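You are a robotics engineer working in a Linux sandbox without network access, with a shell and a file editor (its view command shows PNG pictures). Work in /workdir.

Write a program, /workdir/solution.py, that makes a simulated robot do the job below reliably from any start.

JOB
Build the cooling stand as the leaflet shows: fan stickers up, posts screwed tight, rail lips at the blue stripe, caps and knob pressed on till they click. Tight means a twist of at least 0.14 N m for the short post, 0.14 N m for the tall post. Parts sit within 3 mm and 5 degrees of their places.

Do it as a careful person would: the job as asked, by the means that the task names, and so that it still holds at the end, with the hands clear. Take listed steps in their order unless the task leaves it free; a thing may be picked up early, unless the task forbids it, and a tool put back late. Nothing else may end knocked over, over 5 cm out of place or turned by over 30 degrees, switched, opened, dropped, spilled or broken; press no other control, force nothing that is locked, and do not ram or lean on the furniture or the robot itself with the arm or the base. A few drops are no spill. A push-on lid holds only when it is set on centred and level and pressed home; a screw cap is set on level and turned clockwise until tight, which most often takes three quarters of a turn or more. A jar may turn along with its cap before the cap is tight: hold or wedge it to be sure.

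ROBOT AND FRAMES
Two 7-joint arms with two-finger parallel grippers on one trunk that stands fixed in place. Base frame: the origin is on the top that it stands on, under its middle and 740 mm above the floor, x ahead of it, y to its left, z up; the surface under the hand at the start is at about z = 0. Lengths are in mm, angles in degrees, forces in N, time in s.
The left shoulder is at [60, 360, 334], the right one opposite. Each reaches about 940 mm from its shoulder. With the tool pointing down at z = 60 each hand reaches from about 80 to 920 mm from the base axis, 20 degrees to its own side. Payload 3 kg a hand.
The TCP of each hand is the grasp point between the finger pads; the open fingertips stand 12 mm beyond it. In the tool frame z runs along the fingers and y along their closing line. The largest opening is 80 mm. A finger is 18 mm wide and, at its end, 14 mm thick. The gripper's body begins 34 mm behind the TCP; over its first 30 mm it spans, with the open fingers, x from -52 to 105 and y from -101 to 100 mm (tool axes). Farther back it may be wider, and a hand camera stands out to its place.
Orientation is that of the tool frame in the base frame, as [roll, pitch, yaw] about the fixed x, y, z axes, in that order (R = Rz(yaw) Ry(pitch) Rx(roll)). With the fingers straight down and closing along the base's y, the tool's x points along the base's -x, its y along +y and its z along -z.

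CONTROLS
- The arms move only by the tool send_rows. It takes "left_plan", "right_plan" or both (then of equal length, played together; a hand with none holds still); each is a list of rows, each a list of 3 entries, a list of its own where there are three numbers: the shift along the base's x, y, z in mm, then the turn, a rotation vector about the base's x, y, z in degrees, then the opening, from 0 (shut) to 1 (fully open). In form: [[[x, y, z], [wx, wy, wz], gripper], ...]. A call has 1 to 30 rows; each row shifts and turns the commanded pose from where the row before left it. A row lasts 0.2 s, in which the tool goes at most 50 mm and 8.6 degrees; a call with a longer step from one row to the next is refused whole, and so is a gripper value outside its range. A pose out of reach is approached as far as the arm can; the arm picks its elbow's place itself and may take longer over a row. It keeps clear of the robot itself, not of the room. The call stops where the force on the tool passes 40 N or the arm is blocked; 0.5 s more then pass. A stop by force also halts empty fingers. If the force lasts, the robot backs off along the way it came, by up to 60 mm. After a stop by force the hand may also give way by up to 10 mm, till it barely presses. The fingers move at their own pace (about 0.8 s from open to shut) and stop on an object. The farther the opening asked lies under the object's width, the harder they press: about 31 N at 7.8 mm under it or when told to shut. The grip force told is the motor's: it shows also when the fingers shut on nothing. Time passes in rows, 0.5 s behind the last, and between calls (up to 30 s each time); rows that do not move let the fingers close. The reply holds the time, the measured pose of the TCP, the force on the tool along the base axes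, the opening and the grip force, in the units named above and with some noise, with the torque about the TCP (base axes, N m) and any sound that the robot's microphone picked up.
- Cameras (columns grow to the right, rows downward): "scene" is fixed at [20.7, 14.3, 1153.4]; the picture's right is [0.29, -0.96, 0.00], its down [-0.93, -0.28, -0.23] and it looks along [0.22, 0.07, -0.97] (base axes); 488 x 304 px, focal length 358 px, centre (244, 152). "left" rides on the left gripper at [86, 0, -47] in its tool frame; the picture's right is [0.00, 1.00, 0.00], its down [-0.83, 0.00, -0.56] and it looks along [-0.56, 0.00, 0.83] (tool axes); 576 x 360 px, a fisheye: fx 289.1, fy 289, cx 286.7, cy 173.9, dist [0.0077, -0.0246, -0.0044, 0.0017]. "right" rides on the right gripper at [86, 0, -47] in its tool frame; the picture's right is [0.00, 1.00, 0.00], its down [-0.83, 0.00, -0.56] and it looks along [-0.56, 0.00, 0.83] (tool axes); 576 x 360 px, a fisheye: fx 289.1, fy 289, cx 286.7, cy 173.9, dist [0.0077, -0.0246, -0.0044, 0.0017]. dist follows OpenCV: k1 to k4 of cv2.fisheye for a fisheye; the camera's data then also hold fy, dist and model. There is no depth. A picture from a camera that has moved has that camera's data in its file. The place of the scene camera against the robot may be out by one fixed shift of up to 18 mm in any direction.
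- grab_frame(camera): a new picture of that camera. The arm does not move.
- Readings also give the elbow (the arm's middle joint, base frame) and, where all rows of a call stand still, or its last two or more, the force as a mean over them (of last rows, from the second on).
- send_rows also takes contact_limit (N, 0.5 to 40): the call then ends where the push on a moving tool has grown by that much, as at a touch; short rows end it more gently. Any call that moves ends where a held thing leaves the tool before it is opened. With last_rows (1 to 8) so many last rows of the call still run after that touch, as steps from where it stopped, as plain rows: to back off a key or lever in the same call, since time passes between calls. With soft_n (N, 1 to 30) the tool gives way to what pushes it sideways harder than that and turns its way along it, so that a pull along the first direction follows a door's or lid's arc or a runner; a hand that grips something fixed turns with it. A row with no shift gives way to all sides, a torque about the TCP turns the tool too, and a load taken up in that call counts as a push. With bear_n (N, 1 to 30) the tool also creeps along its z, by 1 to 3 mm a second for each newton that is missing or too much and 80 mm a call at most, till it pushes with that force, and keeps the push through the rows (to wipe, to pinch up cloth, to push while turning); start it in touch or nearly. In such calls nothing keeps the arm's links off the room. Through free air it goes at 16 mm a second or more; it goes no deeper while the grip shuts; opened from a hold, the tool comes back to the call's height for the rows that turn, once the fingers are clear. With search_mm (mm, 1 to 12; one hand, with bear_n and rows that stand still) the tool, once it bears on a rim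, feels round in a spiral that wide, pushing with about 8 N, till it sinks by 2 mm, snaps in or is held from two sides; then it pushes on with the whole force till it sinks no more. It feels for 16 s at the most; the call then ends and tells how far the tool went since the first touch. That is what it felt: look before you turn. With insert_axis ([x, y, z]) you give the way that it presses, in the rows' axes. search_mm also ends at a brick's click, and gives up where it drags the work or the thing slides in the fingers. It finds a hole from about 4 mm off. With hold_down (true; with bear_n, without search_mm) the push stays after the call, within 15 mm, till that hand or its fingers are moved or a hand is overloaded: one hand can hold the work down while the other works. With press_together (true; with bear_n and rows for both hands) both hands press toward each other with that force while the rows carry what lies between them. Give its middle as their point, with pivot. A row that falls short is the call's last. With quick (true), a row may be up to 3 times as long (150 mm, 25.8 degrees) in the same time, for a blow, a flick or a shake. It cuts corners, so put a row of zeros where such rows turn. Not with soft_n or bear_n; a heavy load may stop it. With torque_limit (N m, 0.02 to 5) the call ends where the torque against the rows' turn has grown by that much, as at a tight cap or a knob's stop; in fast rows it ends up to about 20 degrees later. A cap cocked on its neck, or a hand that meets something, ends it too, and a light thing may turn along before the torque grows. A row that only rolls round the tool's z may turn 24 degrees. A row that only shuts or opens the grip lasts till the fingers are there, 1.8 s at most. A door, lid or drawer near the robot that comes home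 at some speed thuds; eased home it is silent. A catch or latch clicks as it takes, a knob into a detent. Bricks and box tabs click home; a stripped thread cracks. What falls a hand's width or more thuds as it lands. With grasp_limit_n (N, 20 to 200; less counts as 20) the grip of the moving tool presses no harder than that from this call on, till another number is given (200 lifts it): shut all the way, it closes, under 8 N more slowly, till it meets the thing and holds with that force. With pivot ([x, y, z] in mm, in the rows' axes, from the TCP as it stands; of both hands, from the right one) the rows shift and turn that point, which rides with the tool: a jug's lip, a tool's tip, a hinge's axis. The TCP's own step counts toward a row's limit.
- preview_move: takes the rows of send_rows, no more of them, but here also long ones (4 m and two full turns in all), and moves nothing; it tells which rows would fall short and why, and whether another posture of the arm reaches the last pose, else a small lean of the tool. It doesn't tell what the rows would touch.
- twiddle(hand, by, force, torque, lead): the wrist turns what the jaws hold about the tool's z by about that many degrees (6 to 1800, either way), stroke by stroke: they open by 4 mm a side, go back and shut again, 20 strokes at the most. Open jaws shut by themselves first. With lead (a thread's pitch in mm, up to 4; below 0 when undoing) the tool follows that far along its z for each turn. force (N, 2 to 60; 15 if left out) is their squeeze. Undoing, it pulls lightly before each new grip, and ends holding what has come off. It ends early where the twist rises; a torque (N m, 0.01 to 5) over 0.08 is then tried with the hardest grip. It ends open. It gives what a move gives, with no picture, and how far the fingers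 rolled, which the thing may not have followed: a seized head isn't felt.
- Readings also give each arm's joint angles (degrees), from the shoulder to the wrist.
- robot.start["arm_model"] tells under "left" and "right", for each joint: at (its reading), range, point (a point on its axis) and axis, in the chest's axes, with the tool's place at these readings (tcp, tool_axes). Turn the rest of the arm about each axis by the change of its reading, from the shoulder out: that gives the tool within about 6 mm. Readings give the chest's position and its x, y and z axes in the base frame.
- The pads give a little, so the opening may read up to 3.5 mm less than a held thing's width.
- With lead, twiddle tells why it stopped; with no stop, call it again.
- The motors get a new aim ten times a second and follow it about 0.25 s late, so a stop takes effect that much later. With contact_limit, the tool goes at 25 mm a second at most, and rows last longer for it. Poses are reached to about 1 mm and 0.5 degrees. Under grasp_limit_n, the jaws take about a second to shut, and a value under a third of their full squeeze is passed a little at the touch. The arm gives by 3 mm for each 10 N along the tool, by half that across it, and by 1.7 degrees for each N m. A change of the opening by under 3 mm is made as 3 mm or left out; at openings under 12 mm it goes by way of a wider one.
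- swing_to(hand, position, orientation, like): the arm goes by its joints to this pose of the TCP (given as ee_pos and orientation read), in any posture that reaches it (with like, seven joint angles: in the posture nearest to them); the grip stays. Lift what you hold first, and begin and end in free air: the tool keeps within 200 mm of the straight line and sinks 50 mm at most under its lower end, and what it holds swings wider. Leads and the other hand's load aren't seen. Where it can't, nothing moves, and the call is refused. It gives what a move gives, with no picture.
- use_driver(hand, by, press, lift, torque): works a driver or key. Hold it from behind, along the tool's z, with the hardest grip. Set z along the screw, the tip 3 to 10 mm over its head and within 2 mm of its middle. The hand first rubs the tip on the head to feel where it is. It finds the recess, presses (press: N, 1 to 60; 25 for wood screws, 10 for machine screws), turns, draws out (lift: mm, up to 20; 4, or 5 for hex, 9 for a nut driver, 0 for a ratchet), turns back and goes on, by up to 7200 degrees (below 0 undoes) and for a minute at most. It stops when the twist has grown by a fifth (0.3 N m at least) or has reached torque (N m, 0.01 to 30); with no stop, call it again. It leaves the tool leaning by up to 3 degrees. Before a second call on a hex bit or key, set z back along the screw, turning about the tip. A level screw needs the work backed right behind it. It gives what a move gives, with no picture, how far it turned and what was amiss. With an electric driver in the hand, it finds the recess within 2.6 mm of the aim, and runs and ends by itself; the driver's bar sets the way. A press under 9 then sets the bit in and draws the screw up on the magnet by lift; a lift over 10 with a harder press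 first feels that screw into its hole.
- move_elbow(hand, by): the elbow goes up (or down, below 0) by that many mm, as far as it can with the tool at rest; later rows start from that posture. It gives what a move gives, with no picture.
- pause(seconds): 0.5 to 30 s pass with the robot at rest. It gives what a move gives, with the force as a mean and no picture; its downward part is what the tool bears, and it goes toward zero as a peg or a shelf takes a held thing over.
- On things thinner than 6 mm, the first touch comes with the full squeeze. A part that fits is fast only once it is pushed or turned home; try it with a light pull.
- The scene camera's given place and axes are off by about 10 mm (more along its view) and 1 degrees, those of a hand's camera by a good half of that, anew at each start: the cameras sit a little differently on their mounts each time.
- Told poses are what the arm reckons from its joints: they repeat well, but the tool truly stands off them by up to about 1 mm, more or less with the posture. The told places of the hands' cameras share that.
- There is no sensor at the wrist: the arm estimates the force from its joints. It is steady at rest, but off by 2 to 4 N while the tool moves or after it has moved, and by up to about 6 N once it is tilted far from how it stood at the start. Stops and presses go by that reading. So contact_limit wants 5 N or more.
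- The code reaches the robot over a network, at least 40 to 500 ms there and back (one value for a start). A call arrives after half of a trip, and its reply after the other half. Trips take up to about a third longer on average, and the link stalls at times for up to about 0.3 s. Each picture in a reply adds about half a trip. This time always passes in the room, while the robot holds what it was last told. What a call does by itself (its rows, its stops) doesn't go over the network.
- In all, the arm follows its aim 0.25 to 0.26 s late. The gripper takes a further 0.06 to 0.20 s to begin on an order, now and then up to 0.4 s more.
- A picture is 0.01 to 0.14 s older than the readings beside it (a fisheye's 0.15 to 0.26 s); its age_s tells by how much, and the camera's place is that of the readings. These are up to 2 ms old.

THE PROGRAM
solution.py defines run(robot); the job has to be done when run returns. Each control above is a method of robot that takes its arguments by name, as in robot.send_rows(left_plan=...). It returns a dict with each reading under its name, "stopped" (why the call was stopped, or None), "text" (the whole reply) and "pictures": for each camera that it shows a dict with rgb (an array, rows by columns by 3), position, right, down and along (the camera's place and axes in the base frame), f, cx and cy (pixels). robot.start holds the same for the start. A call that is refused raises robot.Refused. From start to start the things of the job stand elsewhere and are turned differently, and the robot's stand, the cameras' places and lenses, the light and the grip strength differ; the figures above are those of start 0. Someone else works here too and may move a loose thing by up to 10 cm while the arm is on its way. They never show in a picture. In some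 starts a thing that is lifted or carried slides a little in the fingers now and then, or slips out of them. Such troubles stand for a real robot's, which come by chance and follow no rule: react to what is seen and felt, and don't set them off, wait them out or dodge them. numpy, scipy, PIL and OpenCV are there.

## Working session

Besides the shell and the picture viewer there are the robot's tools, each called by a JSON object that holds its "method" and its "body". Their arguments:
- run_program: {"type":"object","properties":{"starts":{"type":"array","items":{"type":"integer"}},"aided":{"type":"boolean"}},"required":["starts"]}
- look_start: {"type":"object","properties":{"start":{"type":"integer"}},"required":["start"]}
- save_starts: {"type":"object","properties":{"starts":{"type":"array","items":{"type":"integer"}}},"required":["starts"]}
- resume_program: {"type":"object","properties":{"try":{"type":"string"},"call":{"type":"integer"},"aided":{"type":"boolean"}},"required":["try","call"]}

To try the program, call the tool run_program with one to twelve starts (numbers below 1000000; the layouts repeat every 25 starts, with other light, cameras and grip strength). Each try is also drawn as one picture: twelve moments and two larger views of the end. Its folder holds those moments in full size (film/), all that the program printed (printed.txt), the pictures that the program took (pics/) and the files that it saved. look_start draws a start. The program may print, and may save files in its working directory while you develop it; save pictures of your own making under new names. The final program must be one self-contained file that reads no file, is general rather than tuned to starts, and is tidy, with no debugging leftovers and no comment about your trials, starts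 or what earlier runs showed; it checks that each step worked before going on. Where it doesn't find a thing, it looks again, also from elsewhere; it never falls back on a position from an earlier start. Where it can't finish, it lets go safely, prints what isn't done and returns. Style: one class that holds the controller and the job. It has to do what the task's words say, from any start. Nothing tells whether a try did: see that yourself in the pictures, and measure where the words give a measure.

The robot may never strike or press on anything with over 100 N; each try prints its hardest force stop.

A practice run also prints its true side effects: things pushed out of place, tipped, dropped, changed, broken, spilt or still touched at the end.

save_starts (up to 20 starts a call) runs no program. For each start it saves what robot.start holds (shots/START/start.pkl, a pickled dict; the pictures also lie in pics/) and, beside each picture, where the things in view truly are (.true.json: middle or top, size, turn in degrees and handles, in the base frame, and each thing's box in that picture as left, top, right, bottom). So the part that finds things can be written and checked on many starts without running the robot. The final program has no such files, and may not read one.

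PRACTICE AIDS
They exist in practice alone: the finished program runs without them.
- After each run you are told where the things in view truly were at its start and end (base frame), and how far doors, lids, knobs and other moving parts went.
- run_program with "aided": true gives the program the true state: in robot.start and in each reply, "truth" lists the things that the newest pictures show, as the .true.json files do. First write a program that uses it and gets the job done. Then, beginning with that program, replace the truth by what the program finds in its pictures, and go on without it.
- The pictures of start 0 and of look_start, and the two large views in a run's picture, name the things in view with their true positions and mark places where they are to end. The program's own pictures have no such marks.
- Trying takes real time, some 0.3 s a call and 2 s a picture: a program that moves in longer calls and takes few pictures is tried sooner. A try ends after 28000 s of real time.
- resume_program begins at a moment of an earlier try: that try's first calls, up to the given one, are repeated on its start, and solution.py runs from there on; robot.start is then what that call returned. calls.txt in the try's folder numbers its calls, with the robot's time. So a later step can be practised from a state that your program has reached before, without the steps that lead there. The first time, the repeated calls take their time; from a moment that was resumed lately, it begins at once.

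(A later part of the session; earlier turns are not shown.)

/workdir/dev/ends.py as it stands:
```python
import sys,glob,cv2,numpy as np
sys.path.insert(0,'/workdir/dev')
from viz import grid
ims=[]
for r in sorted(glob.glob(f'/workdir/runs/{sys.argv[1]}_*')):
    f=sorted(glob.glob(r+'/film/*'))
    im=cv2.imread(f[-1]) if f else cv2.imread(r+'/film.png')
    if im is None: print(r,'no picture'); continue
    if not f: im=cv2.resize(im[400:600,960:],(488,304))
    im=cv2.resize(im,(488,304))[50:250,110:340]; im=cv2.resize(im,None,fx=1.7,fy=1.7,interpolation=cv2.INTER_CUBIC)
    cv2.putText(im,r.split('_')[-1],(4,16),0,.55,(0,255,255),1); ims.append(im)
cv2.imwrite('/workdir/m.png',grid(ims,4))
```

{"method": "run_program", "body": {"starts": [605,420,621,630], "aided": true}}

```text
start 605: the program ran to its end; ended at 2583 s after 1287 calls; force stops 0; side effects: none; picture: runs/042_start605/film.png
truly, at the start (base frame, mm): cooler plate middle [289.0, 66.0, 27.0], turned -172.0 degrees; small fan middle [223.0, 235.0, 8.0], turned -168.0 degrees; fan guard middle [356.0, 254.0, 16.0], turned -95.0 degrees; small fan middle [218.0, 383.0, 8.0], turned -32.0 degrees; fan guard middle [363.0, 374.0, 16.0], turned -91.0 degrees; fan guard middle [360.0, 439.0, 16.0], turned -90.0 degrees; lipped rail middle [432.0, 354.0, 14.0], turned -94.0 degrees; plain rail middle [475.0, -344.0, 7.0], turned -88.0 degrees; pin cap middle [238.0, -144.0, 7.0], turned 166.0 degrees; pin cap middle [160.0, -127.0, 7.0], turned -92.0 degrees; pin cap middle [264.0, -195.0, 7.0], turned -160.0 degrees; pin cap middle [307.0, -253.0, 7.0], turned -150.0 degrees; pin cap middle [252.0, -366.0, 7.0], turned -45.0 degrees; short post middle [420.0, -133.0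, 13.0], turned 138.0 degrees; short post middle [378.0, -203.0, 13.0], turned -87.0 degrees; tall post middle [307.0, -343.0, 38.0], turned -124.0 degrees
truly, at the end (base frame, mm): cooler plate middle [292.0, 69.0, 27.0], turned -172.0 degrees; small fan middle [366.0, 80.0, 32.0], turned -171.0 degrees; fan guard middle [367.0, 80.0, 43.0], turned -81.0 degrees; small fan middle [292.0, 69.0, 32.0], turned 99.0 degrees; fan guard middle [293.0, 69.0, 43.0], turned -81.0 degrees; small fan middle [218.0, 58.0, 32.0], turned -172.0 degrees; fan guard middle [218.0, 58.0, 43.0], turned 99.0 degrees; lipped rail middle [281.0, 140.0, 80.0], turned -172.0 degrees; plain rail middle [302.0, -3.0, 97.0], turned 8.0 degrees; pin cap middle [383.0, 102.0, 54.0], turned -156.0 degrees; pin cap middle [349.0, 57.0, 54.0], turned -53.0 degrees; pin cap middle [309.0, 91.0, 54.0], turned -136.0 degrees; pin cap middle [275.0, 46.0, 54.0], turned -141.0 degrees; pin cap middle [201.0, 35.0, 54.0], turned -93.0 degrees; pin cap middle [235.0, 80.0, 54.0], turned -6.0 degrees; short post middle [155.0, 121.0, 50.0], turned 97.0 degrees
the short post bears a twist of 0.24 N m after 4.0 turns
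the short post bears a twist of 0.23 N m after 3.8 turns
the tall post bears a twist of 0.19 N m after 3.9 turns
the tall post bears a twist of 0.21 N m after 3.9 turns
The stand is built.

start 420: the program ran to its end; ended at 3096 s after 1568 calls; force stops 1, the hardest at 45 N; side effects: none; picture: runs/042_start420/film.png
truly, at the start (base frame, mm): cooler plate middle [292.0, -39.0, 27.0], turned 2.0 degrees; small fan middle [183.0, 187.0, 8.0], turned 13.0 degrees; fan guard middle [360.0, 220.0, 16.0], turned -90.0 degrees; small fan middle [211.0, 294.0, 8.0], turned -112.0 degrees; fan guard middle [359.0, 286.0, 16.0], turned -91.0 degrees; small fan middle [188.0, 387.0, 8.0], turned -132.0 degrees; fan guard middle [362.0, 377.0, 16.0], turned -91.0 degrees; lipped rail middle [437.0, 293.0, 14.0], turned -92.0 degrees; plain rail middle [404.0, -359.0, 7.0], turned 89.0 degrees; pin cap middle [293.0, -245.0, 7.0], turned 174.0 degrees; pin cap middle [311.0, -276.0, 7.0], turned -26.0 degrees; pin cap middle [302.0, -202.0, 7.0], turned -142.0 degrees; pin cap middle [308.0, -166.0, 7.0], turned -42.0 degrees; short post middle [351.0, -222.0, 26.0], turned -105.0 degrees; short post middle [251.0, -330.0, 13.0], turned 169.0 degrees; tall post middle [337.0, -380.0, 13.0], turned 69.0 degrees
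truly, at the end (base frame, mm): cooler plate middle [291.0, -36.0, 27.0], turned 3.0 degrees; small fan middle [217.0, -41.0, 32.0], turned 3.0 degrees; fan guard middle [217.0, -41.0, 43.0], turned -87.0 degrees; small fan middle [292.0, -36.0, 32.0], turned -177.0 degrees; fan guard middle [292.0, -36.0, 43.0], turned -87.0 degrees; small fan middle [366.0, -31.0, 32.0], turned 93.0 degrees; fan guard middle [366.0, -32.0, 43.0], turned -87.0 degrees; lipped rail middle [295.0, -107.0, 80.0], turned 3.0 degrees; plain rail middle [288.0, 36.0, 97.0], turned -177.0 degrees; pin cap middle [272.0, -57.0, 54.0], turned 177.0 degrees; pin cap middle [310.0, -15.0, 54.0], turned 6.0 degrees; pin cap middle [235.0, -19.0, 54.0], turned -140.0 degrees; pin cap middle [197.0, -61.0, 54.0], turned -52.0 degrees; pin cap middle [385.0, -11.0, 54.0], turned 26.0 degrees; pin cap middle [347.0, -53.0, 54.0], turned -91.0 degrees; short post middle [167.0, -115.0, 50.0], turned -115.0 degrees
the short post bears a twist of 0.23 N m after 3.8 turns
the short post bears a twist of 0.19 N m after 3.9 turns
the tall post bears a twist of 0.28 N m after 4.2 turns
the tall post bears a twist of 0.19 N m after 3.9 turns
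The stand is built.

start 621: the program ran to its end; ended at 2663 s after 1403 calls; force stops 0; side effects: none; picture: runs/042_start621/film.png
truly, at the start (base frame, mm): cooler plate middle [262.0, -27.0, 27.0], turned 12.0 degrees; small fan middle [177.0, 140.0, 8.0], turned 89.0 degrees; fan guard middle [363.0, 160.0, 16.0], turned -82.0 degrees; small fan middle [153.0, 257.0, 8.0], turned 175.0 degrees; fan guard middle [357.0, 273.0, 16.0], turned -89.0 degrees; small fan middle [283.0, 329.0, 8.0], turned 63.0 degrees; fan guard middle [360.0, 340.0, 16.0], turned -90.0 degrees; lipped rail middle [462.0, 258.0, 14.0], turned -91.0 degrees; plain rail middle [495.0, -397.0, 7.0], turned -75.0 degrees; pin cap middle [362.0, -189.0, 7.0], turned 39.0 degrees; pin cap middle [188.0, -187.0, 7.0], turned -38.0 degrees; pin cap middle [324.0, -334.0, 7.0], turned 58.0 degrees; pin cap middle [253.0, -294.0, 7.0], turned 78.0 degrees; pin cap middle [255.0, -425.0, 7.0], turned 107.0 degrees; short post middle [206.0, -264.0, 13.0], turned -121.0 degrees; short post middle [398.0, -397.0, 13.0], turned -110.0 degrees
truly, at the end (base frame, mm): cooler plate middle [259.0, -31.0, 27.0], turned 12.0 degrees; small fan middle [187.0, -47.0, 32.0], turned 102.0 degrees; fan guard middle [187.0, -47.0, 43.0], turned -78.0 degrees; small fan middle [333.0, -14.0, 32.0], turned 102.0 degrees; fan guard middle [260.0, -31.0, 43.0], turned -78.0 degrees; small fan middle [259.0, -30.0, 32.0], turned 13.0 degrees; fan guard middle [332.0, -14.0, 43.0], turned -78.0 degrees; lipped rail middle [275.0, -100.0, 80.0], turned 12.0 degrees; plain rail middle [243.0, 40.0, 97.0], turned 13.0 degrees; pin cap middle [201.0, -23.0, 54.0], turned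 36.0 degrees; pin cap middle [171.0, -70.0, 54.0], turned -26.0 degrees; pin cap middle [274.0, -7.0, 54.0], turned 69.0 degrees; pin cap middle [244.0, -54.0, 54.0], turned 106.0 degrees; pin cap middle [317.0, -38.0, 54.0], turned 30.0 degrees; pin cap middle [348.0, 9.0, 54.0], turned 136.0 degrees; short post middle [149.0, -128.0, 50.0], turned -51.0 degrees
the short post bears a twist of 0.27 N m after 3.9 turns
the short post bears a twist of 0.31 N m after 3.9 turns
the tall post bears a twist of 0.28 N m after 3.9 turns
the tall post bears a twist of 0.24 N m after 3.9 turns
The stand is built.

start 630: the program ran to its end; ended at 2668 s after 1357 calls; force stops 0; side effects: none; picture: runs/042_start630/film.png
truly, at the start (base frame, mm): cooler plate middle [289.0, 66.0, 27.0], turned -172.0 degrees; small fan middle [223.0, 235.0, 8.0], turned -168.0 degrees; fan guard middle [356.0, 254.0, 16.0], turned -95.0 degrees; small fan middle [218.0, 383.0, 8.0], turned -32.0 degrees; fan guard middle [363.0, 374.0, 16.0], turned -91.0 degrees; small fan middle [104.0, 470.0, 8.0], turned 168.0 degrees; fan guard middle [360.0, 439.0, 16.0], turned -90.0 degrees; lipped rail middle [432.0, 354.0, 14.0], turned -94.0 degrees; plain rail middle [475.0, -344.0, 7.0], turned -88.0 degrees; pin cap middle [307.0, -253.0, 7.0], turned -150.0 degrees; short post middle [420.0, -133.0, 13.0], turned 138.0 degrees; short post middle [378.0, -203.0, 13.0], turned -87.0 degrees; tall post middle [307.0, -343.0, 38.0], turned -124.0 degrees; tall post middle [410.0, -314.0, 13.0], turned -75.0 degrees; speed knob middle [328.0, -155.0, 8.0], turned 126.0 degrees; leaflet middle [585.0, 81.0, 133.0], turned -87.0 degrees
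truly, at the end (base frame, mm): cooler plate middle [292.0, 67.0, 27.0], turned -171.0 degrees; small fan middle [366.0, 79.0, 32.0], turned -171.0 degrees; fan guard middle [366.0, 79.0, 43.0], turned -81.0 degrees; small fan middle [292.0, 68.0, 32.0], turned 99.0 degrees; fan guard middle [292.0, 68.0, 43.0], turned -81.0 degrees; small fan middle [218.0, 56.0, 32.0], turned -81.0 degrees; fan guard middle [218.0, 56.0, 43.0], turned 99.0 degrees; lipped rail middle [281.0, 139.0, 80.0], turned -171.0 degrees; plain rail middle [304.0, -4.0, 97.0], turned 9.0 degrees; pin cap middle [383.0, 101.0, 54.0], turned -156.0 degrees; pin cap middle [349.0, 56.0, 54.0], turned -53.0 degrees; pin cap middle [309.0, 90.0, 54.0], turned -135.0 degrees; pin cap middle [275.0, 44.0, 54.0], turned -141.0 degrees; pin cap middle [201.0, 33.0, 54.0], turned -88.0 degrees; pin cap middle [234.0, 79.0, 54.0], turned -120.0 degrees; short post middle [408.0, 158.0, 50.0], turned -159.0 degrees
the short post bears a twist of 0.25 N m after 4.0 turns
the short post bears a twist of 0.25 N m after 3.9 turns
the tall post bears a twist of 0.31 N m after 3.9 turns
the tall post bears a twist of 0.23 N m after 3.8 turns
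The stand is built.
```

```bash
cd /workdir && cp dev/final_v3.py solution.py && python - <<'E'
import glob,re
for f in sorted(glob.glob('runs/042*/debug.log')):
    L=open(f,errors='ignore').read().split('\n'); mv=''
    print('=====',f)
    for i,l in enumerate(L):
        if l.startswith(('MOVE','ONWARD','SEEK','SURVEY')): mv=l[:110]
        if 'passed its limit' in l or 'leant on' in l or 'blocked' in l:
            print('>>',mv)
            for k in L[i-5:i+4]: print('     ',re.sub(r'; the commanded.*|\(the readings.*','',k)[:330])
        if l.startswith('TROUBLE'):
            print(l,'|',mv)
            if 'held up' in l:
                for k in L[i-3:i]: print('        ',k[:420])
E
```

```text
===== runs/042_start420/debug.log
TROUBLE #121 v23 the right hand cannot come down | MOVE #118 set_down fan at [189. 387.   8.] r3 (55, 55) [211. 180.   0.]
TROUBLE #340 v49 the cap is no longer where it was | MOVE #335 seat_part cap at [ 311. -275.    7.] l8 (0, 0)
TROUBLE #779 v105 the short post slipped out of the right hand | MOVE #762 set_down short post at [ 320. -211.   13.] r15 (-32, 58) [ 318. -206.    0.]
TROUBLE #1045 v137 the tall post slipped out of the right hand | MOVE #1030 set_down tall post at [ 317. -214.   13.] r6 (-32, 58) [ 318. -206.    0.]
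>> MOVE #1119 seat_part tall post at [ 317. -206.   33.] l5 (0, 0)
        #1139 send_rows left_p=(2, [-2.5, -1.8, -2.1], [2.5, -1.2, -0.3], 0.0) -> t2241.5 [159.1, 29.9, 142.9] [179.9, -2.9, 61.8] F[-0.3, 2.7, -0.5] T-0.19 w24.8 g27.7 q[70, -11, 3, 165, -3, 28, -42] 
        #1140 send_rows left_p=(13, [0.2, -0.3, -47.6], [-0.2, 0.2, 0.1], 0.0) contac=10 -> t2244.8 [159.0, 29.2, 95.2] [-179.7, -2.6, 61.8] F[-1.1, 1.6, -0.3] T-0.12 w24.8 g27.9 q[69, -1, 4, 164, -5, 18, -40] 
        #1141 send_rows left_p=(2, [0.3, 0.4, -0.4], [-0.1, -0.3, 0.0], 0.0) -> t2246.0 [159.0, 30.2, 95.0] [-179.6, -2.6, 61.8] F[-1.2, 1.7, -0.6] T-0.14 w24.8 g27.9 q[69, -1, 4, 165, -5, 18, -40] 
        #1142 send_rows left_p=(2, [0.3, -0.6, -0.2], [-0.1, -0.3, 0.0], 0.0) -> t2247.2 [159.9, 29.4, 94.7] [179.7, -2.4, 61.9] F[-1.7, 2.2, -0.3] T-0.12 w24.8 g28.0 q[69, -1, 4, 165, -6, 17, -39] 
        #1143 send_rows left_p=(2, [-0.6, 0.2, 0.1], [0.4, 0.2, -0.0], 0.0) -> t2248.3 [158.9, 29.2, 94.5] [179.9, -2.9, 61.8] F[-1.8, 1.9, -0.4] T-0.15 w24.8 g27.9 q[69, -1, 4, 164, -7, 18, -39] 
        #1144 send_rows left_p=(11, [0.4, 0.4, -12.7], [-0.2, 0.2, 0.1], 0.0) contac=10 -> t2250.2 [158.7, 29.8, 88.9] [-180.0, -2.8, 61.8] F[-1.0, 2.1, -1.3] T-0.21 w24.0 g27.9 q[69, 1, 4, 164, -7, 17, -39] stopped in row 6 (left hand): the force on the tool passed its limit at 45 N 
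        #1145 send_rows left_p=(7, [0.6, -0.2, -7.1], [-0.1, 0.1, 0.1], 0.0) contac=10 -> t2251.7 [158.7, 29.8, 88.9] [-180.0, -2.8, 61.8] F[-1.5, 2.3, 0.5] T-0.21 w24.0 g27.9 q[69, 1, 4, 164, -7, 17, -39] stopped in row 4 (left hand): the force on the tool changed by as much as was asked
        #1146 preview_move left_p=(3, [-0.5, 0.5, 0.0], [-0.0, -0.0, -15.0], 0.0) 
        #1147 send_rows left_p=(3, [-0.5, 0.5, 0.0], [-0.0, -0.0, -15.0], 0.0) torque=0.25 -> t2253.3 [158.7, 29.9, 88.9] [180.0, -2.8, 46.8] F[1.7, 1.2, -2.9] T-0.14 w24.0 g28.4 q[68, 1, 4, 165, -9, 16, -52] 
TROUBLE #1467 v183 the plain rail slipped out of the right hand | MOVE #1451 seat_part plain rail at [ 404. -359.    7.] r6 (0, 0)
===== runs/042_start605/debug.log
TROUBLE #199 v38 the fan is no longer where it was | MOVE #194 seat_part fan at [221. 494.   8.] l21 (0, 0)
TROUBLE #590 v81 the short post slipped out of the right hand | MOVE #576 set_down short post at [ 423. -135.   13.] r7 (50, -40) [416. -90.   0.]
===== runs/042_start621/debug.log
TROUBLE #85 v19 the fan would not go onto its place | MOVE #64 seat_part fan at [178. 140.   8.] r10 (0, 0)
TROUBLE #134 v24 the right hand was held up | MOVE #125 set_down fan at [153. 256.   8.] r7 (45, 45) [260. 150.   0.]
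           #132 swing_to hand=right positi=[178, 221, 72] orient=[172, -37, -170] like=[61, 37, 10, 107, 37, 54, 35] -> t269.7 [178.0, 221.3, 72.4] [172.0, -36.6, -170.5] F[2.3, -1.4, 1.5] T0.02 w60.4 g0.0 q[61, 37, 10, 107, 38, 54, 35] 
           #133 swing_to hand=right positi=[153, 256, 77] orient=[180, -45, 175] like=[61, 42, 11, 100, 43, 60, 47] REFUSED it found no way there; nothing moved
           #134 send_rows right_=(4, [-25.0, 34.9, 4.9], [-6.4, 8.2, -9.5], 0.75) -> t271.3 [156.5, 251.3, 75.9] [179.1, -43.9, 176.7] F[2.3, 0.2, 0.4] T0.15 w60.4 g0.1 q[61, 42, 11, 101, 42, 59, 46] right hand out of reach, approached as far as the arm can: row 3 (row 3: the arm would meet the robot's body; short by 5.0 mm and 2.0 degrees)
TROUBLE #146 v24 the right hand was held up | MOVE #134 set_down fan at [153. 256.   8.] r13 (45, 45) [260. 150.   0.]
           #144 swing_to hand=right positi=[154, 249, 104] orient=[-179, -46, 84] like=[21, 50, 55, 119, -142, 21, -78] -> t285.4 [154.9, 248.8, 103.7] [-178.9, -46.4, 83.6] F[-0.1, -1.3, -0.9] T0.3 w60.4 g0.1 q[22, 50, 54, 119, -143, 21, -76] 
           #145 swing_to hand=right positi=[153, 256, 77] orient=[-180, -45, 85] like=[24, 54, 52, 116, -142, 23, -79] REFUSED it found no way there; nothing moved
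           #146 send_rows right_=(3, [-1.9, 7.4, -26.4], [-1.5, -0.6, 0.3], 0.75) -> t286.8 [154.3, 249.6, 100.4] [-179.3, -46.0, 84.0] F[0.4, -1.0, -0.8] T0.28 w60.4 g0.0 q[22, 50, 54, 119, -142, 21, -76] right hand out of reach, approached as far as the arm can: row 1 (row 1: the arm would meet the robot's body; short by 10.0 mm and 1.0 degrees)
TROUBLE #158 v24 the left hand was held up | MOVE #146 set_down fan at [153. 256.   8.] l17 (45, 45) [260. 150.   0.]
           #156 swing_to hand=left positi=[138, 198, 87] orient=[-166, -54, 158] like=[117, 22, -71, 163, 48, 77, -18] -> t302.8 [138.1, 197.7, 86.6] [-166.1, -54.3, 158.1] F[-2.2, -2.6, 2.4] T-0.21 w60.0 g0.0 q[114, 19, -69, 163, 46, 75, -16] 
           #157 swing_to hand=left positi=[153, 256, 77] orient=[180, -45, 175] like=[131, 35, -84, 170, 56, 76, -21] REFUSED it found no way there; nothing moved
           #158 send_rows left_p=(5, [14.9, 58.5, -9.3], [6.6, -11.1, 6.0], 0.75) -> t304.6 [150.9, 247.1, 78.9] [-178.2, -46.8, 172.7] F[-0.1, -1.0, 1.8] T-0.1 w60.0 g0.2 q[128, 18, -88, 171, 43, 64, -11] left hand out of reach, approached as far as the arm can: row 4 (row 4: the arm would meet the robot's body; short by 10.0 mm and 2.0 degrees)
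TROUBLE #171 v24 the left hand was held up | MOVE #158 set_down fan at [153. 256.   8.] l20 (45, 45) [260. 150.   0.]
           #169 send_rows left_p=(2, [-6.4, 2.4, -5.8], [-0.5, -0.1, -2.9], 0.75) -> t320.4 [158.2, 253.3, 82.8] [-179.6, -45.9, 87.5] F[-0.9, -0.3, 0.6] T-0.02 w60.0 g0.1 q[10, -6, 60, 174, -16, 53, -11] 
           #170 swing_to hand=left positi=[153, 256, 77] orient=[180, -45, 85] like=[5, -70, 109, 170, 60, 81, -67] REFUSED it found no way there; nothing moved
           #171 send_rows left_p=(2, [-5.2, 2.9, -5.5], [-0.9, -0.2, -3.1], 0.75) -> t321.6 [158.1, 253.3, 82.9] [-179.5, -45.9, 87.5] F[-0.8, -0.2, 0.6] T-0.01 w60.0 g0.2 q[10, -6, 60, 174, -15, 53, -11] left hand out of reach, approached as far as the arm can: row 1 (row 1: joint 4 at its end (1 is at the shoulder); short by 8.0 mm and 3.0 degrees)
TROUBLE #186 v25 the fan slipped out of the right hand | MOVE #171 set_down fan at [153. 256.   8.] r3 (-32, -32) [260. 131.   0.]
TROUBLE #825 v98 the short post slipped out of the right hand | MOVE #813 set_down short post at [ 349. -213.   13.] r5 (50, -40) [ 343. -213.    0.]
TROUBLE #1348 v146 the lipped rail would not go onto its place | MOVE #1321 seat_part lipped rail at [462. 258.   7.] l5 (0, 0)
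===== runs/042_start630/debug.log
TROUBLE #414 v59 the cap is out of place in the fingers | MOVE #397 seat_part cap at [ 251. -366.    7.] l16 (0, 0)
TROUBLE #418 v60 the cap is out of place in the fingers | ONWARD #414 seat_part cap at [ 252. -366.    7.] l10 (0, 0)
TROUBLE #422 v61 the cap is out of place in the fingers | ONWARD #418 seat_part cap at [ 252. -366.    7.] l10 (0, 0)
TROUBLE #474 v70 the cap is not in its place | MOVE #447 seat_part cap at [ 229. -120.    6.] l11 (0, 0)
TROUBLE #878 v122 the short post seems to lie the other way round | MOVE #868 seat_part short post at [ 344. -153.   21.] r4 (0, 0)
TROUBLE #1300 v156 the plain rail does not lie level on the posts | MOVE #1276 seat_part plain rail at [ 474. -343.    7.] r3 (0, 0)
```

```bash
cd /workdir && md5sum solution.py dev/final_v3.py
```

```text
9b07123ac5ff4fc156d98fe5035f726a  solution.py
9b07123ac5ff4fc156d98fe5035f726a  dev/final_v3.py
```

{"method": "run_program", "body": {"starts": [707,710,711,714]}}

```text
start 707: the program ran to its end; ended at 2512 s after 1310 calls; force stops 1, the hardest at 46 N; side effects: none; picture: runs/043_start707/film.png
truly, at the start (base frame, mm): cooler plate middle [300.0, 150.0, 27.0], turned -90.0 degrees; small fan middle [181.0, 388.0, 8.0], turned -161.0 degrees; fan guard middle [354.0, 357.0, 16.0], turned -90.0 degrees; small fan middle [217.0, 510.0, 8.0], turned 13.0 degrees; fan guard middle [359.0, 450.0, 16.0], turned -86.0 degrees; fan guard middle [357.0, 535.0, 16.0], turned -92.0 degrees; lipped rail middle [462.0, 464.0, 14.0], turned -86.0 degrees; plain rail middle [447.0, -186.0, 7.0], turned -94.0 degrees; pin cap middle [347.0, -47.0, 7.0], turned -63.0 degrees; short post middle [364.0, -102.0, 13.0],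 turned 141.0 degrees; short post middle [382.0, -197.0, 13.0], turned -56.0 degrees; tall post middle [301.0, -227.0, 13.0], turned -174.0 degrees; tall post middle [303.0, -392.0, 13.0], turned -105.0 degrees; speed knob middle [291.0, -35.0, 8.0], turned -94.0 degrees; leaflet middle [622.0, 177.0, 133.0], turned -92.0 degrees
truly, at the end (base frame, mm): cooler plate middle [295.0, 150.0, 27.0], turned -91.0 degrees; small fan middle [294.0, 75.0, 32.0], turned -1.0 degrees; fan guard middle [296.0, 224.0, 43.0], turned -91.0 degrees; small fan middle [296.0, 225.0, 32.0], turned -91.0 degrees; fan guard middle [295.0, 149.0, 43.0], turned 180.0 degrees; small fan middle [295.0, 149.0, 32.0], turned 180.0 degrees; fan guard middle [294.0, 75.0, 43.0], turned 180.0 degrees; lipped rail middle [222.0, 151.0, 80.0], turned -91.0 degrees; plain rail middle [368.0, 150.0, 97.0], turned -91.0 degrees; pin cap middle [276.0, 245.0, 54.0], turned -47.0 degrees; pin cap middle [315.0, 204.0, 54.0], turned -48.0 degrees; pin cap middle [275.0, 170.0, 54.0], turned -160.0 degrees; pin cap middle [274.0, 95.0, 54.0], turned -163.0 degrees; pin cap middle [315.0, 129.0, 54.0], turned 39.0 degrees; pin cap middle [314.0, 54.0, 54.0], turned 8.0 degrees; short post middle [224.0, 278.0, 50.0], turned -66.0 degrees
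the cap is no longer where it was
the short post bears a twist of 0.30 N m after 3.8 turns
the short post bears a twist of 0.25 N m after 3.9 turns
the tall post bears a twist of 0.28 N m after 3.8 turns
the tall post bears a twist of 0.30 N m after 3.8 turns
The stand is built.

start 710: the program ran to its end; ended at 2265 s after 1177 calls; force stops 0; side effects: none; picture: runs/043_start710/film.png
truly, at the start (base frame, mm): cooler plate middle [258.0, 48.0, 27.0], turned -3.0 degrees; small fan middle [192.0, 219.0, 8.0], turned 66.0 degrees; fan guard middle [358.0, 258.0, 16.0], turned -97.0 degrees; small fan middle [191.0, 346.0, 8.0], turned 172.0 degrees; fan guard middle [360.0, 338.0, 16.0], turned -92.0 degrees; small fan middle [268.0, 486.0, 8.0], turned 143.0 degrees; fan guard middle [355.0, 426.0, 16.0], turned -91.0 degrees; lipped rail middle [448.0, 355.0, 14.0], turned -82.0 degrees; plain rail middle [400.0, -266.0, 7.0], turned -89.0 degrees; pin cap middle [311.0, -179.0, 7.0], turned -41.0 degrees; pin cap middle [323.0, -141.0, 7.0], turned 90.0 degrees; pin cap middle [302.0, -351.0, 7.0], turned -132.0 degrees; short post middle [272.0, -124.0, 26.0], turned -113.0 degrees; short post middle [308.0, -306.0, 26.0], turned -104.0 degrees; tall post middle [232.0, -368.0, 13.0], turned 176.0 degrees; tall post middle [393.0, -479.0, 13.0], turned 176.0 degrees
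truly, at the end (base frame, mm): cooler plate middle [258.0, 50.0, 27.0], turned -4.0 degrees; small fan middle [183.0, 56.0, 32.0], turned 86.0 degrees; fan guard middle [183.0, 56.0, 43.0], turned -94.0 degrees; small fan middle [333.0, 45.0, 32.0], turned 176.0 degrees; fan guard middle [259.0, 50.0, 43.0], turned -95.0 degrees; small fan middle [258.0, 50.0, 32.0], turned 176.0 degrees; fan guard middle [333.0, 44.0, 43.0], turned -94.0 degrees; lipped rail middle [252.0, -21.0, 80.0], turned -4.0 degrees; plain rail middle [264.0, 123.0, 97.0], turned -4.0 degrees; pin cap middle [205.0, 74.0, 54.0], turned 80.0 degrees; pin cap middle [162.0, 38.0, 54.0], turned -151.0 degrees; pin cap middle [280.0, 69.0, 54.0], turned -30.0 degrees; pin cap middle [237.0, 32.0, 54.0], turned 85.0 degrees; pin cap middle [354.0, 63.0, 54.0], turned 136.0 degrees; pin cap middle [312.0, 26.0, 54.0], turned -107.0 degrees; short post middle [125.0, -12.0, 50.0], turned -152.0 degrees
the short post seems to lie the other way round
the short post bears a twist of 0.20 N m after 3.8 turns
the short post bears a twist of 0.24 N m after 3.8 turns
the tall post bears a twist of 0.28 N m after 3.9 turns
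the tall post bears a twist of 0.24 N m after 3.9 turns
The stand is built.

start 711: the program ran to its end; ended at 2832 s after 1434 calls; force stops 0; side effects: none; picture: runs/043_start711/film.png
truly, at the start (base frame, mm): cooler plate middle [308.0, -146.0, 27.0], turned -93.0 degrees; small fan middle [75.0, -76.0, 8.0], turned -75.0 degrees; fan guard middle [360.0, 70.0, 16.0], turned -90.0 degrees; small fan middle [94.0, 114.0, 8.0], turned 163.0 degrees; fan guard middle [365.0, 170.0, 16.0], turned -89.0 degrees; small fan middle [168.0, 270.0, 8.0], turned 161.0 degrees; fan guard middle [360.0, 240.0, 16.0], turned -90.0 degrees; lipped rail middle [466.0, 183.0, 14.0], turned -90.0 degrees; plain rail middle [439.0, -477.0, 7.0], turned -95.0 degrees; pin cap middle [364.0, -361.0, 7.0], turned -115.0 degrees; pin cap middle [289.0, -405.0, 7.0], turned -21.0 degrees; pin cap middle [361.0, -406.0, 7.0], turned -54.0 degrees; pin cap middle [212.0, -506.0, 7.0], turned -41.0 degrees; pin cap middle [353.0, -645.0, 7.0], turned -11.0 degrees; short post middle [302.0, -356.0, 26.0], turned -113.0 degrees; short post middle [359.0, -475.0, 13.0], turned -81.0 degrees
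truly, at the end (base frame, mm): cooler plate middle [312.0, -143.0, 27.0], turned -93.0 degrees; small fan middle [311.0, -142.0, 32.0], turned 177.0 degrees; fan guard middle [316.0, -68.0, 43.0], turned -93.0 degrees; small fan middle [316.0, -68.0, 32.0], turned 87.0 degrees; fan guard middle [311.0, -142.0, 43.0], turned -93.0 degrees; small fan middle [307.0, -217.0, 32.0], turned -4.0 degrees; fan guard middle [307.0, -217.0, 43.0], turned -93.0 degrees; lipped rail middle [241.0, -139.0, 80.0], turned -93.0 degrees; plain rail middle [384.0, -146.0, 97.0], turned -93.0 degrees; pin cap middle [326.0, -239.0, 54.0], turned -84.0 degrees; pin cap middle [298.0, -47.0, 54.0], turned -103.0 degrees; pin cap middle [335.0, -89.0, 54.0], turned -115.0 degrees; pin cap middle [293.0, -121.0, 54.0], turned 47.0 degrees; pin cap middle [331.0, -164.0, 54.0], turned 59.0 degrees; pin cap middle [289.0, -196.0, 54.0], turned -75.0 degrees; short post middle [248.0, -11.0, 50.0], turned -101.0 degrees
the cap is not between the fingers
the short post bears a twist of 0.27 N m after 3.9 turns
the short post met something over its place
the short post bears a twist of 0.36 N m after 3.9 turns
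the tall post bears a twist of 0.30 N m after 3.9 turns
the tall post bears a twist of 0.20 N m after 4.1 turns
The stand is built.

start 714: the program ran to its end; ended at 2252 s after 1241 calls; force stops 0; side effects: none; picture: runs/043_start714/film.png
truly, at the start (base frame, mm): cooler plate middle [299.0, 180.0, 27.0], turned 91.0 degrees; small fan middle [259.0, 408.0, 8.0], turned -59.0 degrees; fan guard middle [360.0, 370.0, 16.0], turned -90.0 degrees; small fan middle [156.0, 462.0, 8.0], turned 2.0 degrees; fan guard middle [360.0, 460.0, 16.0], turned -85.0 degrees; small fan middle [145.0, 605.0, 8.0], turned -156.0 degrees; fan guard middle [360.0, 540.0, 16.0], turned -90.0 degrees; lipped rail middle [460.0, 490.0, 14.0], turned 72.0 degrees; plain rail middle [491.0, -199.0, 7.0], turned -79.0 degrees; pin cap middle [277.0, -83.0, 7.0], turned 98.0 degrees; pin cap middle [312.0, -100.0, 7.0], turned -64.0 degrees; pin cap middle [287.0, -340.0, 7.0], turned -133.0 degrees; short post middle [381.0, -127.0, 13.0], turned 106.0 degrees; short post middle [339.0, -206.0, 13.0], turned -151.0 degrees; tall post middle [456.0, -286.0, 13.0], turned 149.0 degrees; tall post middle [372.0, -301.0, 13.0], turned 98.0 degrees
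truly, at the end (base frame, mm): cooler plate middle [300.0, 177.0, 27.0], turned 92.0 degrees; small fan middle [302.0, 102.0, 32.0], turned 2.0 degrees; fan guard middle [298.0, 252.0, 43.0], turned -179.0 degrees; small fan middle [297.0, 252.0, 32.0], turned -88.0 degrees; fan guard middle [302.0, 102.0, 43.0], turned -88.0 degrees; small fan middle [300.0, 177.0, 32.0], turned 92.0 degrees; fan guard middle [300.0, 177.0, 43.0], turned -179.0 degrees; lipped rail middle [372.0, 179.0, 80.0], turned 91.0 degrees; plain rail middle [228.0, 176.0, 97.0], turned -88.0 degrees; pin cap middle [322.0, 83.0, 54.0], turned 114.0 degrees; pin cap middle [281.0, 122.0, 54.0], turned -33.0 degrees; pin cap middle [279.0, 197.0, 54.0], turned 162.0 degrees; pin cap middle [320.0, 158.0, 54.0], turned 132.0 degrees; pin cap middle [318.0, 233.0, 54.0], turned -146.0 degrees; pin cap middle [277.0, 272.0, 54.0], turned 156.0 degrees; short post middle [375.0, 51.0, 50.0], turned 46.0 degrees
the fan slipped out of the left hand
the short post bears a twist of 0.25 N m after 3.9 turns
the short post bears a twist of 0.23 N m after 3.9 turns
the tall post bears a twist of 0.26 N m after 4.1 turns
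the tall post bears a twist of 0.21 N m after 3.8 turns
The stand is built.
```

```bash
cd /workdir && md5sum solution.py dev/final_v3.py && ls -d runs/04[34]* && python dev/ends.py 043
```

```text
9b07123ac5ff4fc156d98fe5035f726a  solution.py
9b07123ac5ff4fc156d98fe5035f726a  dev/final_v3.py
runs/043_start707
runs/043_start710
runs/043_start711
runs/043_start714
```

View /workdir/m.png

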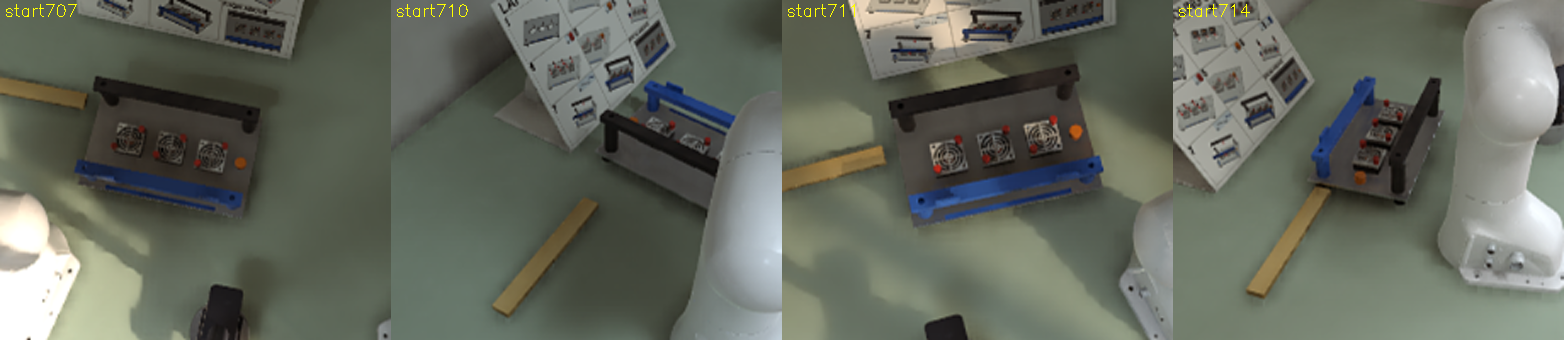

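{"method": "run_program", "body": {"starts": [715,718,719,720,723]}}

```text
start 715: the program ran to its end; ended at 2356 s after 1292 calls; force stops 1, the hardest at 40 N; side effects: none; picture: runs/044_start715/film.png
truly, at the start (base frame, mm): cooler plate middle [237.0, -85.0, 27.0], turned -3.0 degrees; small fan middle [321.0, 70.0, 8.0], turned -62.0 degrees; fan guard middle [363.0, 167.0, 16.0], turned -94.0 degrees; small fan middle [84.0, 120.0, 8.0], turned 180.0 degrees; fan guard middle [366.0, 252.0, 16.0], turned -91.0 degrees; small fan middle [99.0, 232.0, 8.0], turned -155.0 degrees; fan guard middle [363.0, 338.0, 16.0], turned -86.0 degrees; lipped rail middle [448.0, 164.0, 14.0], turned -93.0 degrees; plain rail middle [455.0, -346.0, 7.0], turned -92.0 degrees; pin cap middle [188.0, -230.0, 7.0], turned -114.0 degrees; pin cap middle [205.0, -311.0, 7.0], turned 49.0 degrees; pin cap middle [263.0, -264.0, 7.0], turned -75.0 degrees; pin cap middle [276.0, -331.0, 7.0], turned -170.0 degrees; pin cap middle [298.0, -506.0, 7.0], turned -165.0 degrees; pin cap middle [193.0, -556.0, 7.0], turned 171.0 degrees; short post middle [372.0, -238.0, 13.0], turned 77.0 degrees
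truly, at the end (base frame, mm): cooler plate middle [235.0, -86.0, 27.0], turned -5.0 degrees; small fan middle [235.0, -85.0, 32.0], turned -95.0 degrees; fan guard middle [161.0, -78.0, 43.0], turned 175.0 degrees; small fan middle [161.0, -78.0, 32.0], turned -95.0 degrees; fan guard middle [235.0, -85.0, 43.0], turned 175.0 degrees; small fan middle [310.0, -92.0, 32.0], turned 175.0 degrees; fan guard middle [310.0, -92.0, 43.0], turned -95.0 degrees; lipped rail middle [228.0, -158.0, 80.0], turned -5.0 degrees; plain rail middle [241.0, -14.0, 97.0], turned 175.0 degrees; pin cap middle [139.0, -97.0, 54.0], turned -121.0 degrees; pin cap middle [332.0, -74.0, 54.0], turned -153.0 degrees; pin cap middle [182.0, -61.0, 54.0], turned -80.0 degrees; pin cap middle [213.0, -104.0, 54.0], turned -160.0 degrees; pin cap middle [257.0, -68.0, 54.0], turned 145.0 degrees; pin cap middle [288.0, -111.0, 54.0], turned 133.0 degrees; short post middle [101.0, -146.0, 50.0], turned -69.0 degrees
the short post bears a twist of 0.23 N m after 3.9 turns
the short post bears a twist of 0.28 N m after 4.0 turns
the tall post bears a twist of 0.20 N m after 3.8 turns
the tall post bears a twist of 0.24 N m after 4.0 turns
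The stand is built.

start 718: the program ran to its end; ended at 1998 s after 1094 calls; force stops 0; side effects: none; picture: runs/044_start718/film.png
truly, at the start (base frame, mm): cooler plate middle [300.0, 0.0, 27.0], turned -90.0 degrees; small fan middle [274.0, 221.0, 8.0], turned -132.0 degrees; fan guard middle [360.0, 220.0, 16.0], turned -90.0 degrees; small fan middle [273.0, 311.0, 8.0], turned 29.0 degrees; fan guard middle [360.0, 305.0, 16.0], turned -90.0 degrees; small fan middle [280.0, 420.0, 8.0], turned 155.0 degrees; fan guard middle [360.0, 390.0, 16.0], turned -90.0 degrees; lipped rail middle [461.0, 282.0, 14.0], turned -92.0 degrees; plain rail middle [456.0, -322.0, 7.0], turned -89.0 degrees; pin cap middle [369.0, -182.0, 7.0], turned 179.0 degrees; pin cap middle [362.0, -336.0, 7.0], turned -71.0 degrees; pin cap middle [364.0, -393.0, 7.0], turned 176.0 degrees; pin cap middle [400.0, -396.0, 7.0], turned 36.0 degrees; short post middle [299.0, -209.0, 13.0], turned -111.0 degrees; short post middle [360.0, -249.0, 13.0], turned -120.0 degrees; tall post middle [307.0, -312.0, 38.0], turned -74.0 degrees
truly, at the end (base frame, mm): cooler plate middle [296.0, 4.0, 27.0], turned -90.0 degrees; small fan middle [296.0, 79.0, 32.0], turned -180.0 degrees; fan guard middle [296.0, 80.0, 43.0], turned -90.0 degrees; small fan middle [296.0, 5.0, 32.0], turned 0.0 degrees; fan guard middle [296.0, 4.0, 43.0], turned -90.0 degrees; small fan middle [296.0, -70.0, 32.0], turned -180.0 degrees; fan guard middle [296.0, -71.0, 43.0], turned 180.0 degrees; lipped rail middle [223.0, 5.0, 80.0], turned -90.0 degrees; plain rail middle [368.0, 5.0, 97.0], turned -90.0 degrees; pin cap middle [276.0, 99.0, 54.0], turned -129.0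 degrees; pin cap middle [316.0, 59.0, 54.0], turned -165.0 degrees; pin cap middle [276.0, 24.0, 54.0], turned -69.0 degrees; pin cap middle [316.0, -16.0, 54.0], turned -56.0 degrees; pin cap middle [276.0, -51.0, 54.0], turned -65.0 degrees; pin cap middle [316.0, -91.0, 54.0], turned 81.0 degrees; short post middle [224.0, 132.0, 50.0], turned 92.0 degrees
the fan slipped out of the right hand
the right arm did not reach its posture
the short post bears a twist of 0.30 N m after 3.9 turns
the short post bears a twist of 0.22 N m after 3.8 turns
the tall post bears a twist of 0.21 N m after 3.9 turns
the tall post bears a twist of 0.31 N m after 3.9 turns
The stand is built.

start 719: the program ran to its end; ended at 2151 s after 1193 calls; force stops 0; side effects: none; picture: runs/044_start719/film.png
truly, at the start (base frame, mm): cooler plate middle [247.0, 88.0, 27.0], turned -17.0 degrees; small fan middle [230.0, 291.0, 8.0], turned 161.0 degrees; fan guard middle [360.0, 270.0, 16.0], turned -90.0 degrees; small fan middle [282.0, 417.0, 8.0], turned -52.0 degrees; fan guard middle [360.0, 355.0, 16.0], turned -90.0 degrees; fan guard middle [360.0, 440.0, 16.0], turned -90.0 degrees; lipped rail middle [495.0, 442.0, 14.0], turned 88.0 degrees; plain rail middle [454.0, -297.0, 7.0], turned -92.0 degrees; pin cap middle [349.0, -111.0, 7.0], turned 16.0 degrees; short post middle [374.0, -179.0, 26.0], turned -103.0 degrees; short post middle [314.0, -235.0, 13.0], turned 113.0 degrees; tall post middle [381.0, -331.0, 13.0], turned 119.0 degrees; tall post middle [271.0, -406.0, 13.0], turned -99.0 degrees; speed knob middle [458.0, -116.0, 8.0], turned 20.0 degrees; leaflet middle [606.0, 34.0, 133.0], turned -96.0 degrees
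truly, at the end (base frame, mm): cooler plate middle [245.0, 90.0, 27.0], turned -18.0 degrees; small fan middle [173.0, 113.0, 32.0], turned 162.0 degrees; fan guard middle [174.0, 113.0, 43.0], turned -108.0 degrees; small fan middle [245.0, 90.0, 32.0], turned -18.0 degrees; fan guard middle [245.0, 90.0, 43.0], turned -108.0 degrees; small fan middle [316.0, 67.0, 32.0], turned 162.0 degrees; fan guard middle [317.0, 67.0, 43.0], turned -108.0 degrees; lipped rail middle [222.0, 22.0, 80.0], turned -18.0 degrees; plain rail middle [267.0, 158.0, 97.0], turned -18.0 degrees; pin cap middle [199.0, 126.0, 54.0], turned 58.0 degrees; pin cap middle [220.0, 77.0, 54.0], turned -172.0 degrees; pin cap middle [148.0, 100.0, 54.0], turned -158.0 degrees; pin cap middle [270.0, 103.0, 54.0], turned 62.0 degrees; pin cap middle [291.0, 54.0, 54.0], turned -94.0 degrees; pin cap middle [342.0, 80.0, 54.0], turned -16.0 degrees; short post middle [101.0, 61.0, 50.0], turned -61.0 degrees
the fan slipped out of the left hand
the short post bears a twist of 0.38 N m after 3.9 turns
something is in the way of setting the short post down
the short post bears a twist of 0.35 N m after 3.9 turns
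the tall post bears a twist of 0.21 N m after 3.9 turns
the tall post bears a twist of 0.21 N m after 3.9 turns
The stand is built.

start 720: the program ran to its end; ended at 3195 s after 1553 calls; force stops 0; side effects: none; picture: runs/044_start720/film.png
truly, at the start (base frame, mm): cooler plate middle [292.0, -39.0, 27.0], turned 2.0 degrees; small fan middle [183.0, 187.0, 8.0], turned 13.0 degrees; fan guard middle [360.0, 220.0, 16.0], turned -90.0 degrees; small fan middle [211.0, 294.0, 8.0], turned -112.0 degrees; fan guard middle [359.0, 286.0, 16.0], turned -91.0 degrees; small fan middle [188.0, 387.0, 8.0], turned -132.0 degrees; fan guard middle [362.0, 377.0, 16.0], turned -91.0 degrees; lipped rail middle [437.0, 293.0, 14.0], turned -92.0 degrees; plain rail middle [404.0, -359.0, 7.0], turned 89.0 degrees; pin cap middle [293.0, -245.0, 7.0], turned 174.0 degrees; pin cap middle [311.0, -276.0, 7.0], turned -26.0 degrees; pin cap middle [302.0, -202.0, 7.0], turned -142.0 degrees; pin cap middle [308.0, -166.0, 7.0], turned -42.0 degrees; short post middle [351.0, -222.0, 26.0], turned -105.0 degrees; short post middle [251.0, -330.0, 13.0], turned 169.0 degrees; tall post middle [337.0, -380.0, 13.0], turned 69.0 degrees
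truly, at the end (base frame, mm): cooler plate middle [292.0, -44.0, 27.0], turned 2.0 degrees; small fan middle [217.0, -46.0, 32.0], turned 2.0 degrees; fan guard middle [217.0, -46.0, 43.0], turned -88.0 degrees; small fan middle [292.0, -43.0, 32.0], turned -178.0 degrees; fan guard middle [292.0, -44.0, 43.0], turned -88.0 degrees; small fan middle [367.0, -41.0, 32.0], turned 92.0 degrees; fan guard middle [366.0, -42.0, 43.0], turned -88.0 degrees; lipped rail middle [295.0, -117.0, 80.0], turned 2.0 degrees; plain rail middle [289.0, 28.0, 97.0], turned -178.0 degrees; pin cap middle [273.0, -65.0, 54.0], turned 176.0 degrees; pin cap middle [311.0, -23.0, 54.0], turned -9.0 degrees; pin cap middle [236.0, -26.0, 54.0], turned -140.0 degrees; pin cap middle [198.0, -67.0, 54.0], turned -55.0 degrees; pin cap middle [386.0, -21.0, 54.0], turned 45.0 degrees; pin cap middle [347.0, -62.0, 54.0], turned -92.0 degrees; short post middle [166.0, -120.0, 50.0], turned -131.0 degrees
the right hand cannot come down
the fan slipped out of the left hand
the short post bears a twist of 0.24 N m after 3.9 turns
the short post bears a twist of 0.24 N m after 3.8 turns
the tall post slipped out of the right hand
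the tall post bears a twist of 0.33 N m after 4.1 turns
the tall post bears a twist of 0.22 N m after 3.9 turns
the plate is no longer where it was
The stand is built.

start 723: the program ran to its end; ended at 2219 s after 1312 calls; force stops 0; side effects: none; picture: runs/044_start723/film.png
truly, at the start (base frame, mm): cooler plate middle [227.0, 131.0, 27.0], turned 176.0 degrees; small fan middle [187.0, 312.0, 8.0], turned -30.0 degrees; fan guard middle [360.0, 370.0, 16.0], turned -90.0 degrees; small fan middle [286.0, 293.0, 8.0], turned -173.0 degrees; fan guard middle [357.0, 448.0, 16.0], turned -87.0 degrees; small fan middle [129.0, 494.0, 8.0], turned 0.0 degrees; fan guard middle [360.0, 540.0, 16.0], turned -90.0 degrees; lipped rail middle [421.0, 446.0, 14.0], turned -90.0 degrees; plain rail middle [534.0, -171.0, 7.0], turned -82.0 degrees; pin cap middle [279.0, 0.0, 7.0], turned -132.0 degrees; pin cap middle [365.0, -167.0, 7.0], turned -51.0 degrees; pin cap middle [220.0, -109.0, 7.0], turned 59.0 degrees; pin cap middle [251.0, -347.0, 7.0], turned -80.0 degrees; short post middle [385.0, -44.0, 26.0], turned -108.0 degrees; short post middle [295.0, -90.0, 13.0], turned -22.0 degrees; tall post middle [290.0, -218.0, 13.0], turned -158.0 degrees
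truly, at the end (base frame, mm): cooler plate middle [223.0, 128.0, 27.0], turned 176.0 degrees; small fan middle [223.0, 129.0, 32.0], turned -4.0 degrees; fan guard middle [298.0, 123.0, 43.0], turned -94.0 degrees; small fan middle [298.0, 123.0, 32.0], turned 176.0 degrees; fan guard middle [223.0, 129.0, 43.0], turned -94.0 degrees; small fan middle [148.0, 134.0, 32.0], turned -94.0 degrees; fan guard middle [148.0, 133.0, 43.0], turned -94.0 degrees; lipped rail middle [228.0, 199.0, 80.0], turned 176.0 degrees; plain rail middle [218.0, 56.0, 97.0], turned -4.0 degrees; pin cap middle [319.0, 142.0, 54.0], turned -135.0 degrees; pin cap middle [169.0, 152.0, 54.0], turned -21.0 degrees; pin cap middle [244.0, 147.0, 54.0], turned -10.0 degrees; pin cap middle [276.0, 105.0, 54.0], turned 86.0 degrees; pin cap middle [127.0, 115.0, 54.0], turned -176.0 degrees; pin cap middle [202.0, 110.0, 54.0], turned 157.0 degrees; short post middle [356.0, 191.0, 50.0], turned -82.0 degrees
the short post bears a twist of 0.30 N m after 4.0 turns
the short post bears a twist of 0.19 N m after 3.9 turns
the tall post bears a twist of 0.21 N m after 3.9 turns
the tall post bears a twist of 0.23 N m after 3.9 turns
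The stand is built.
```

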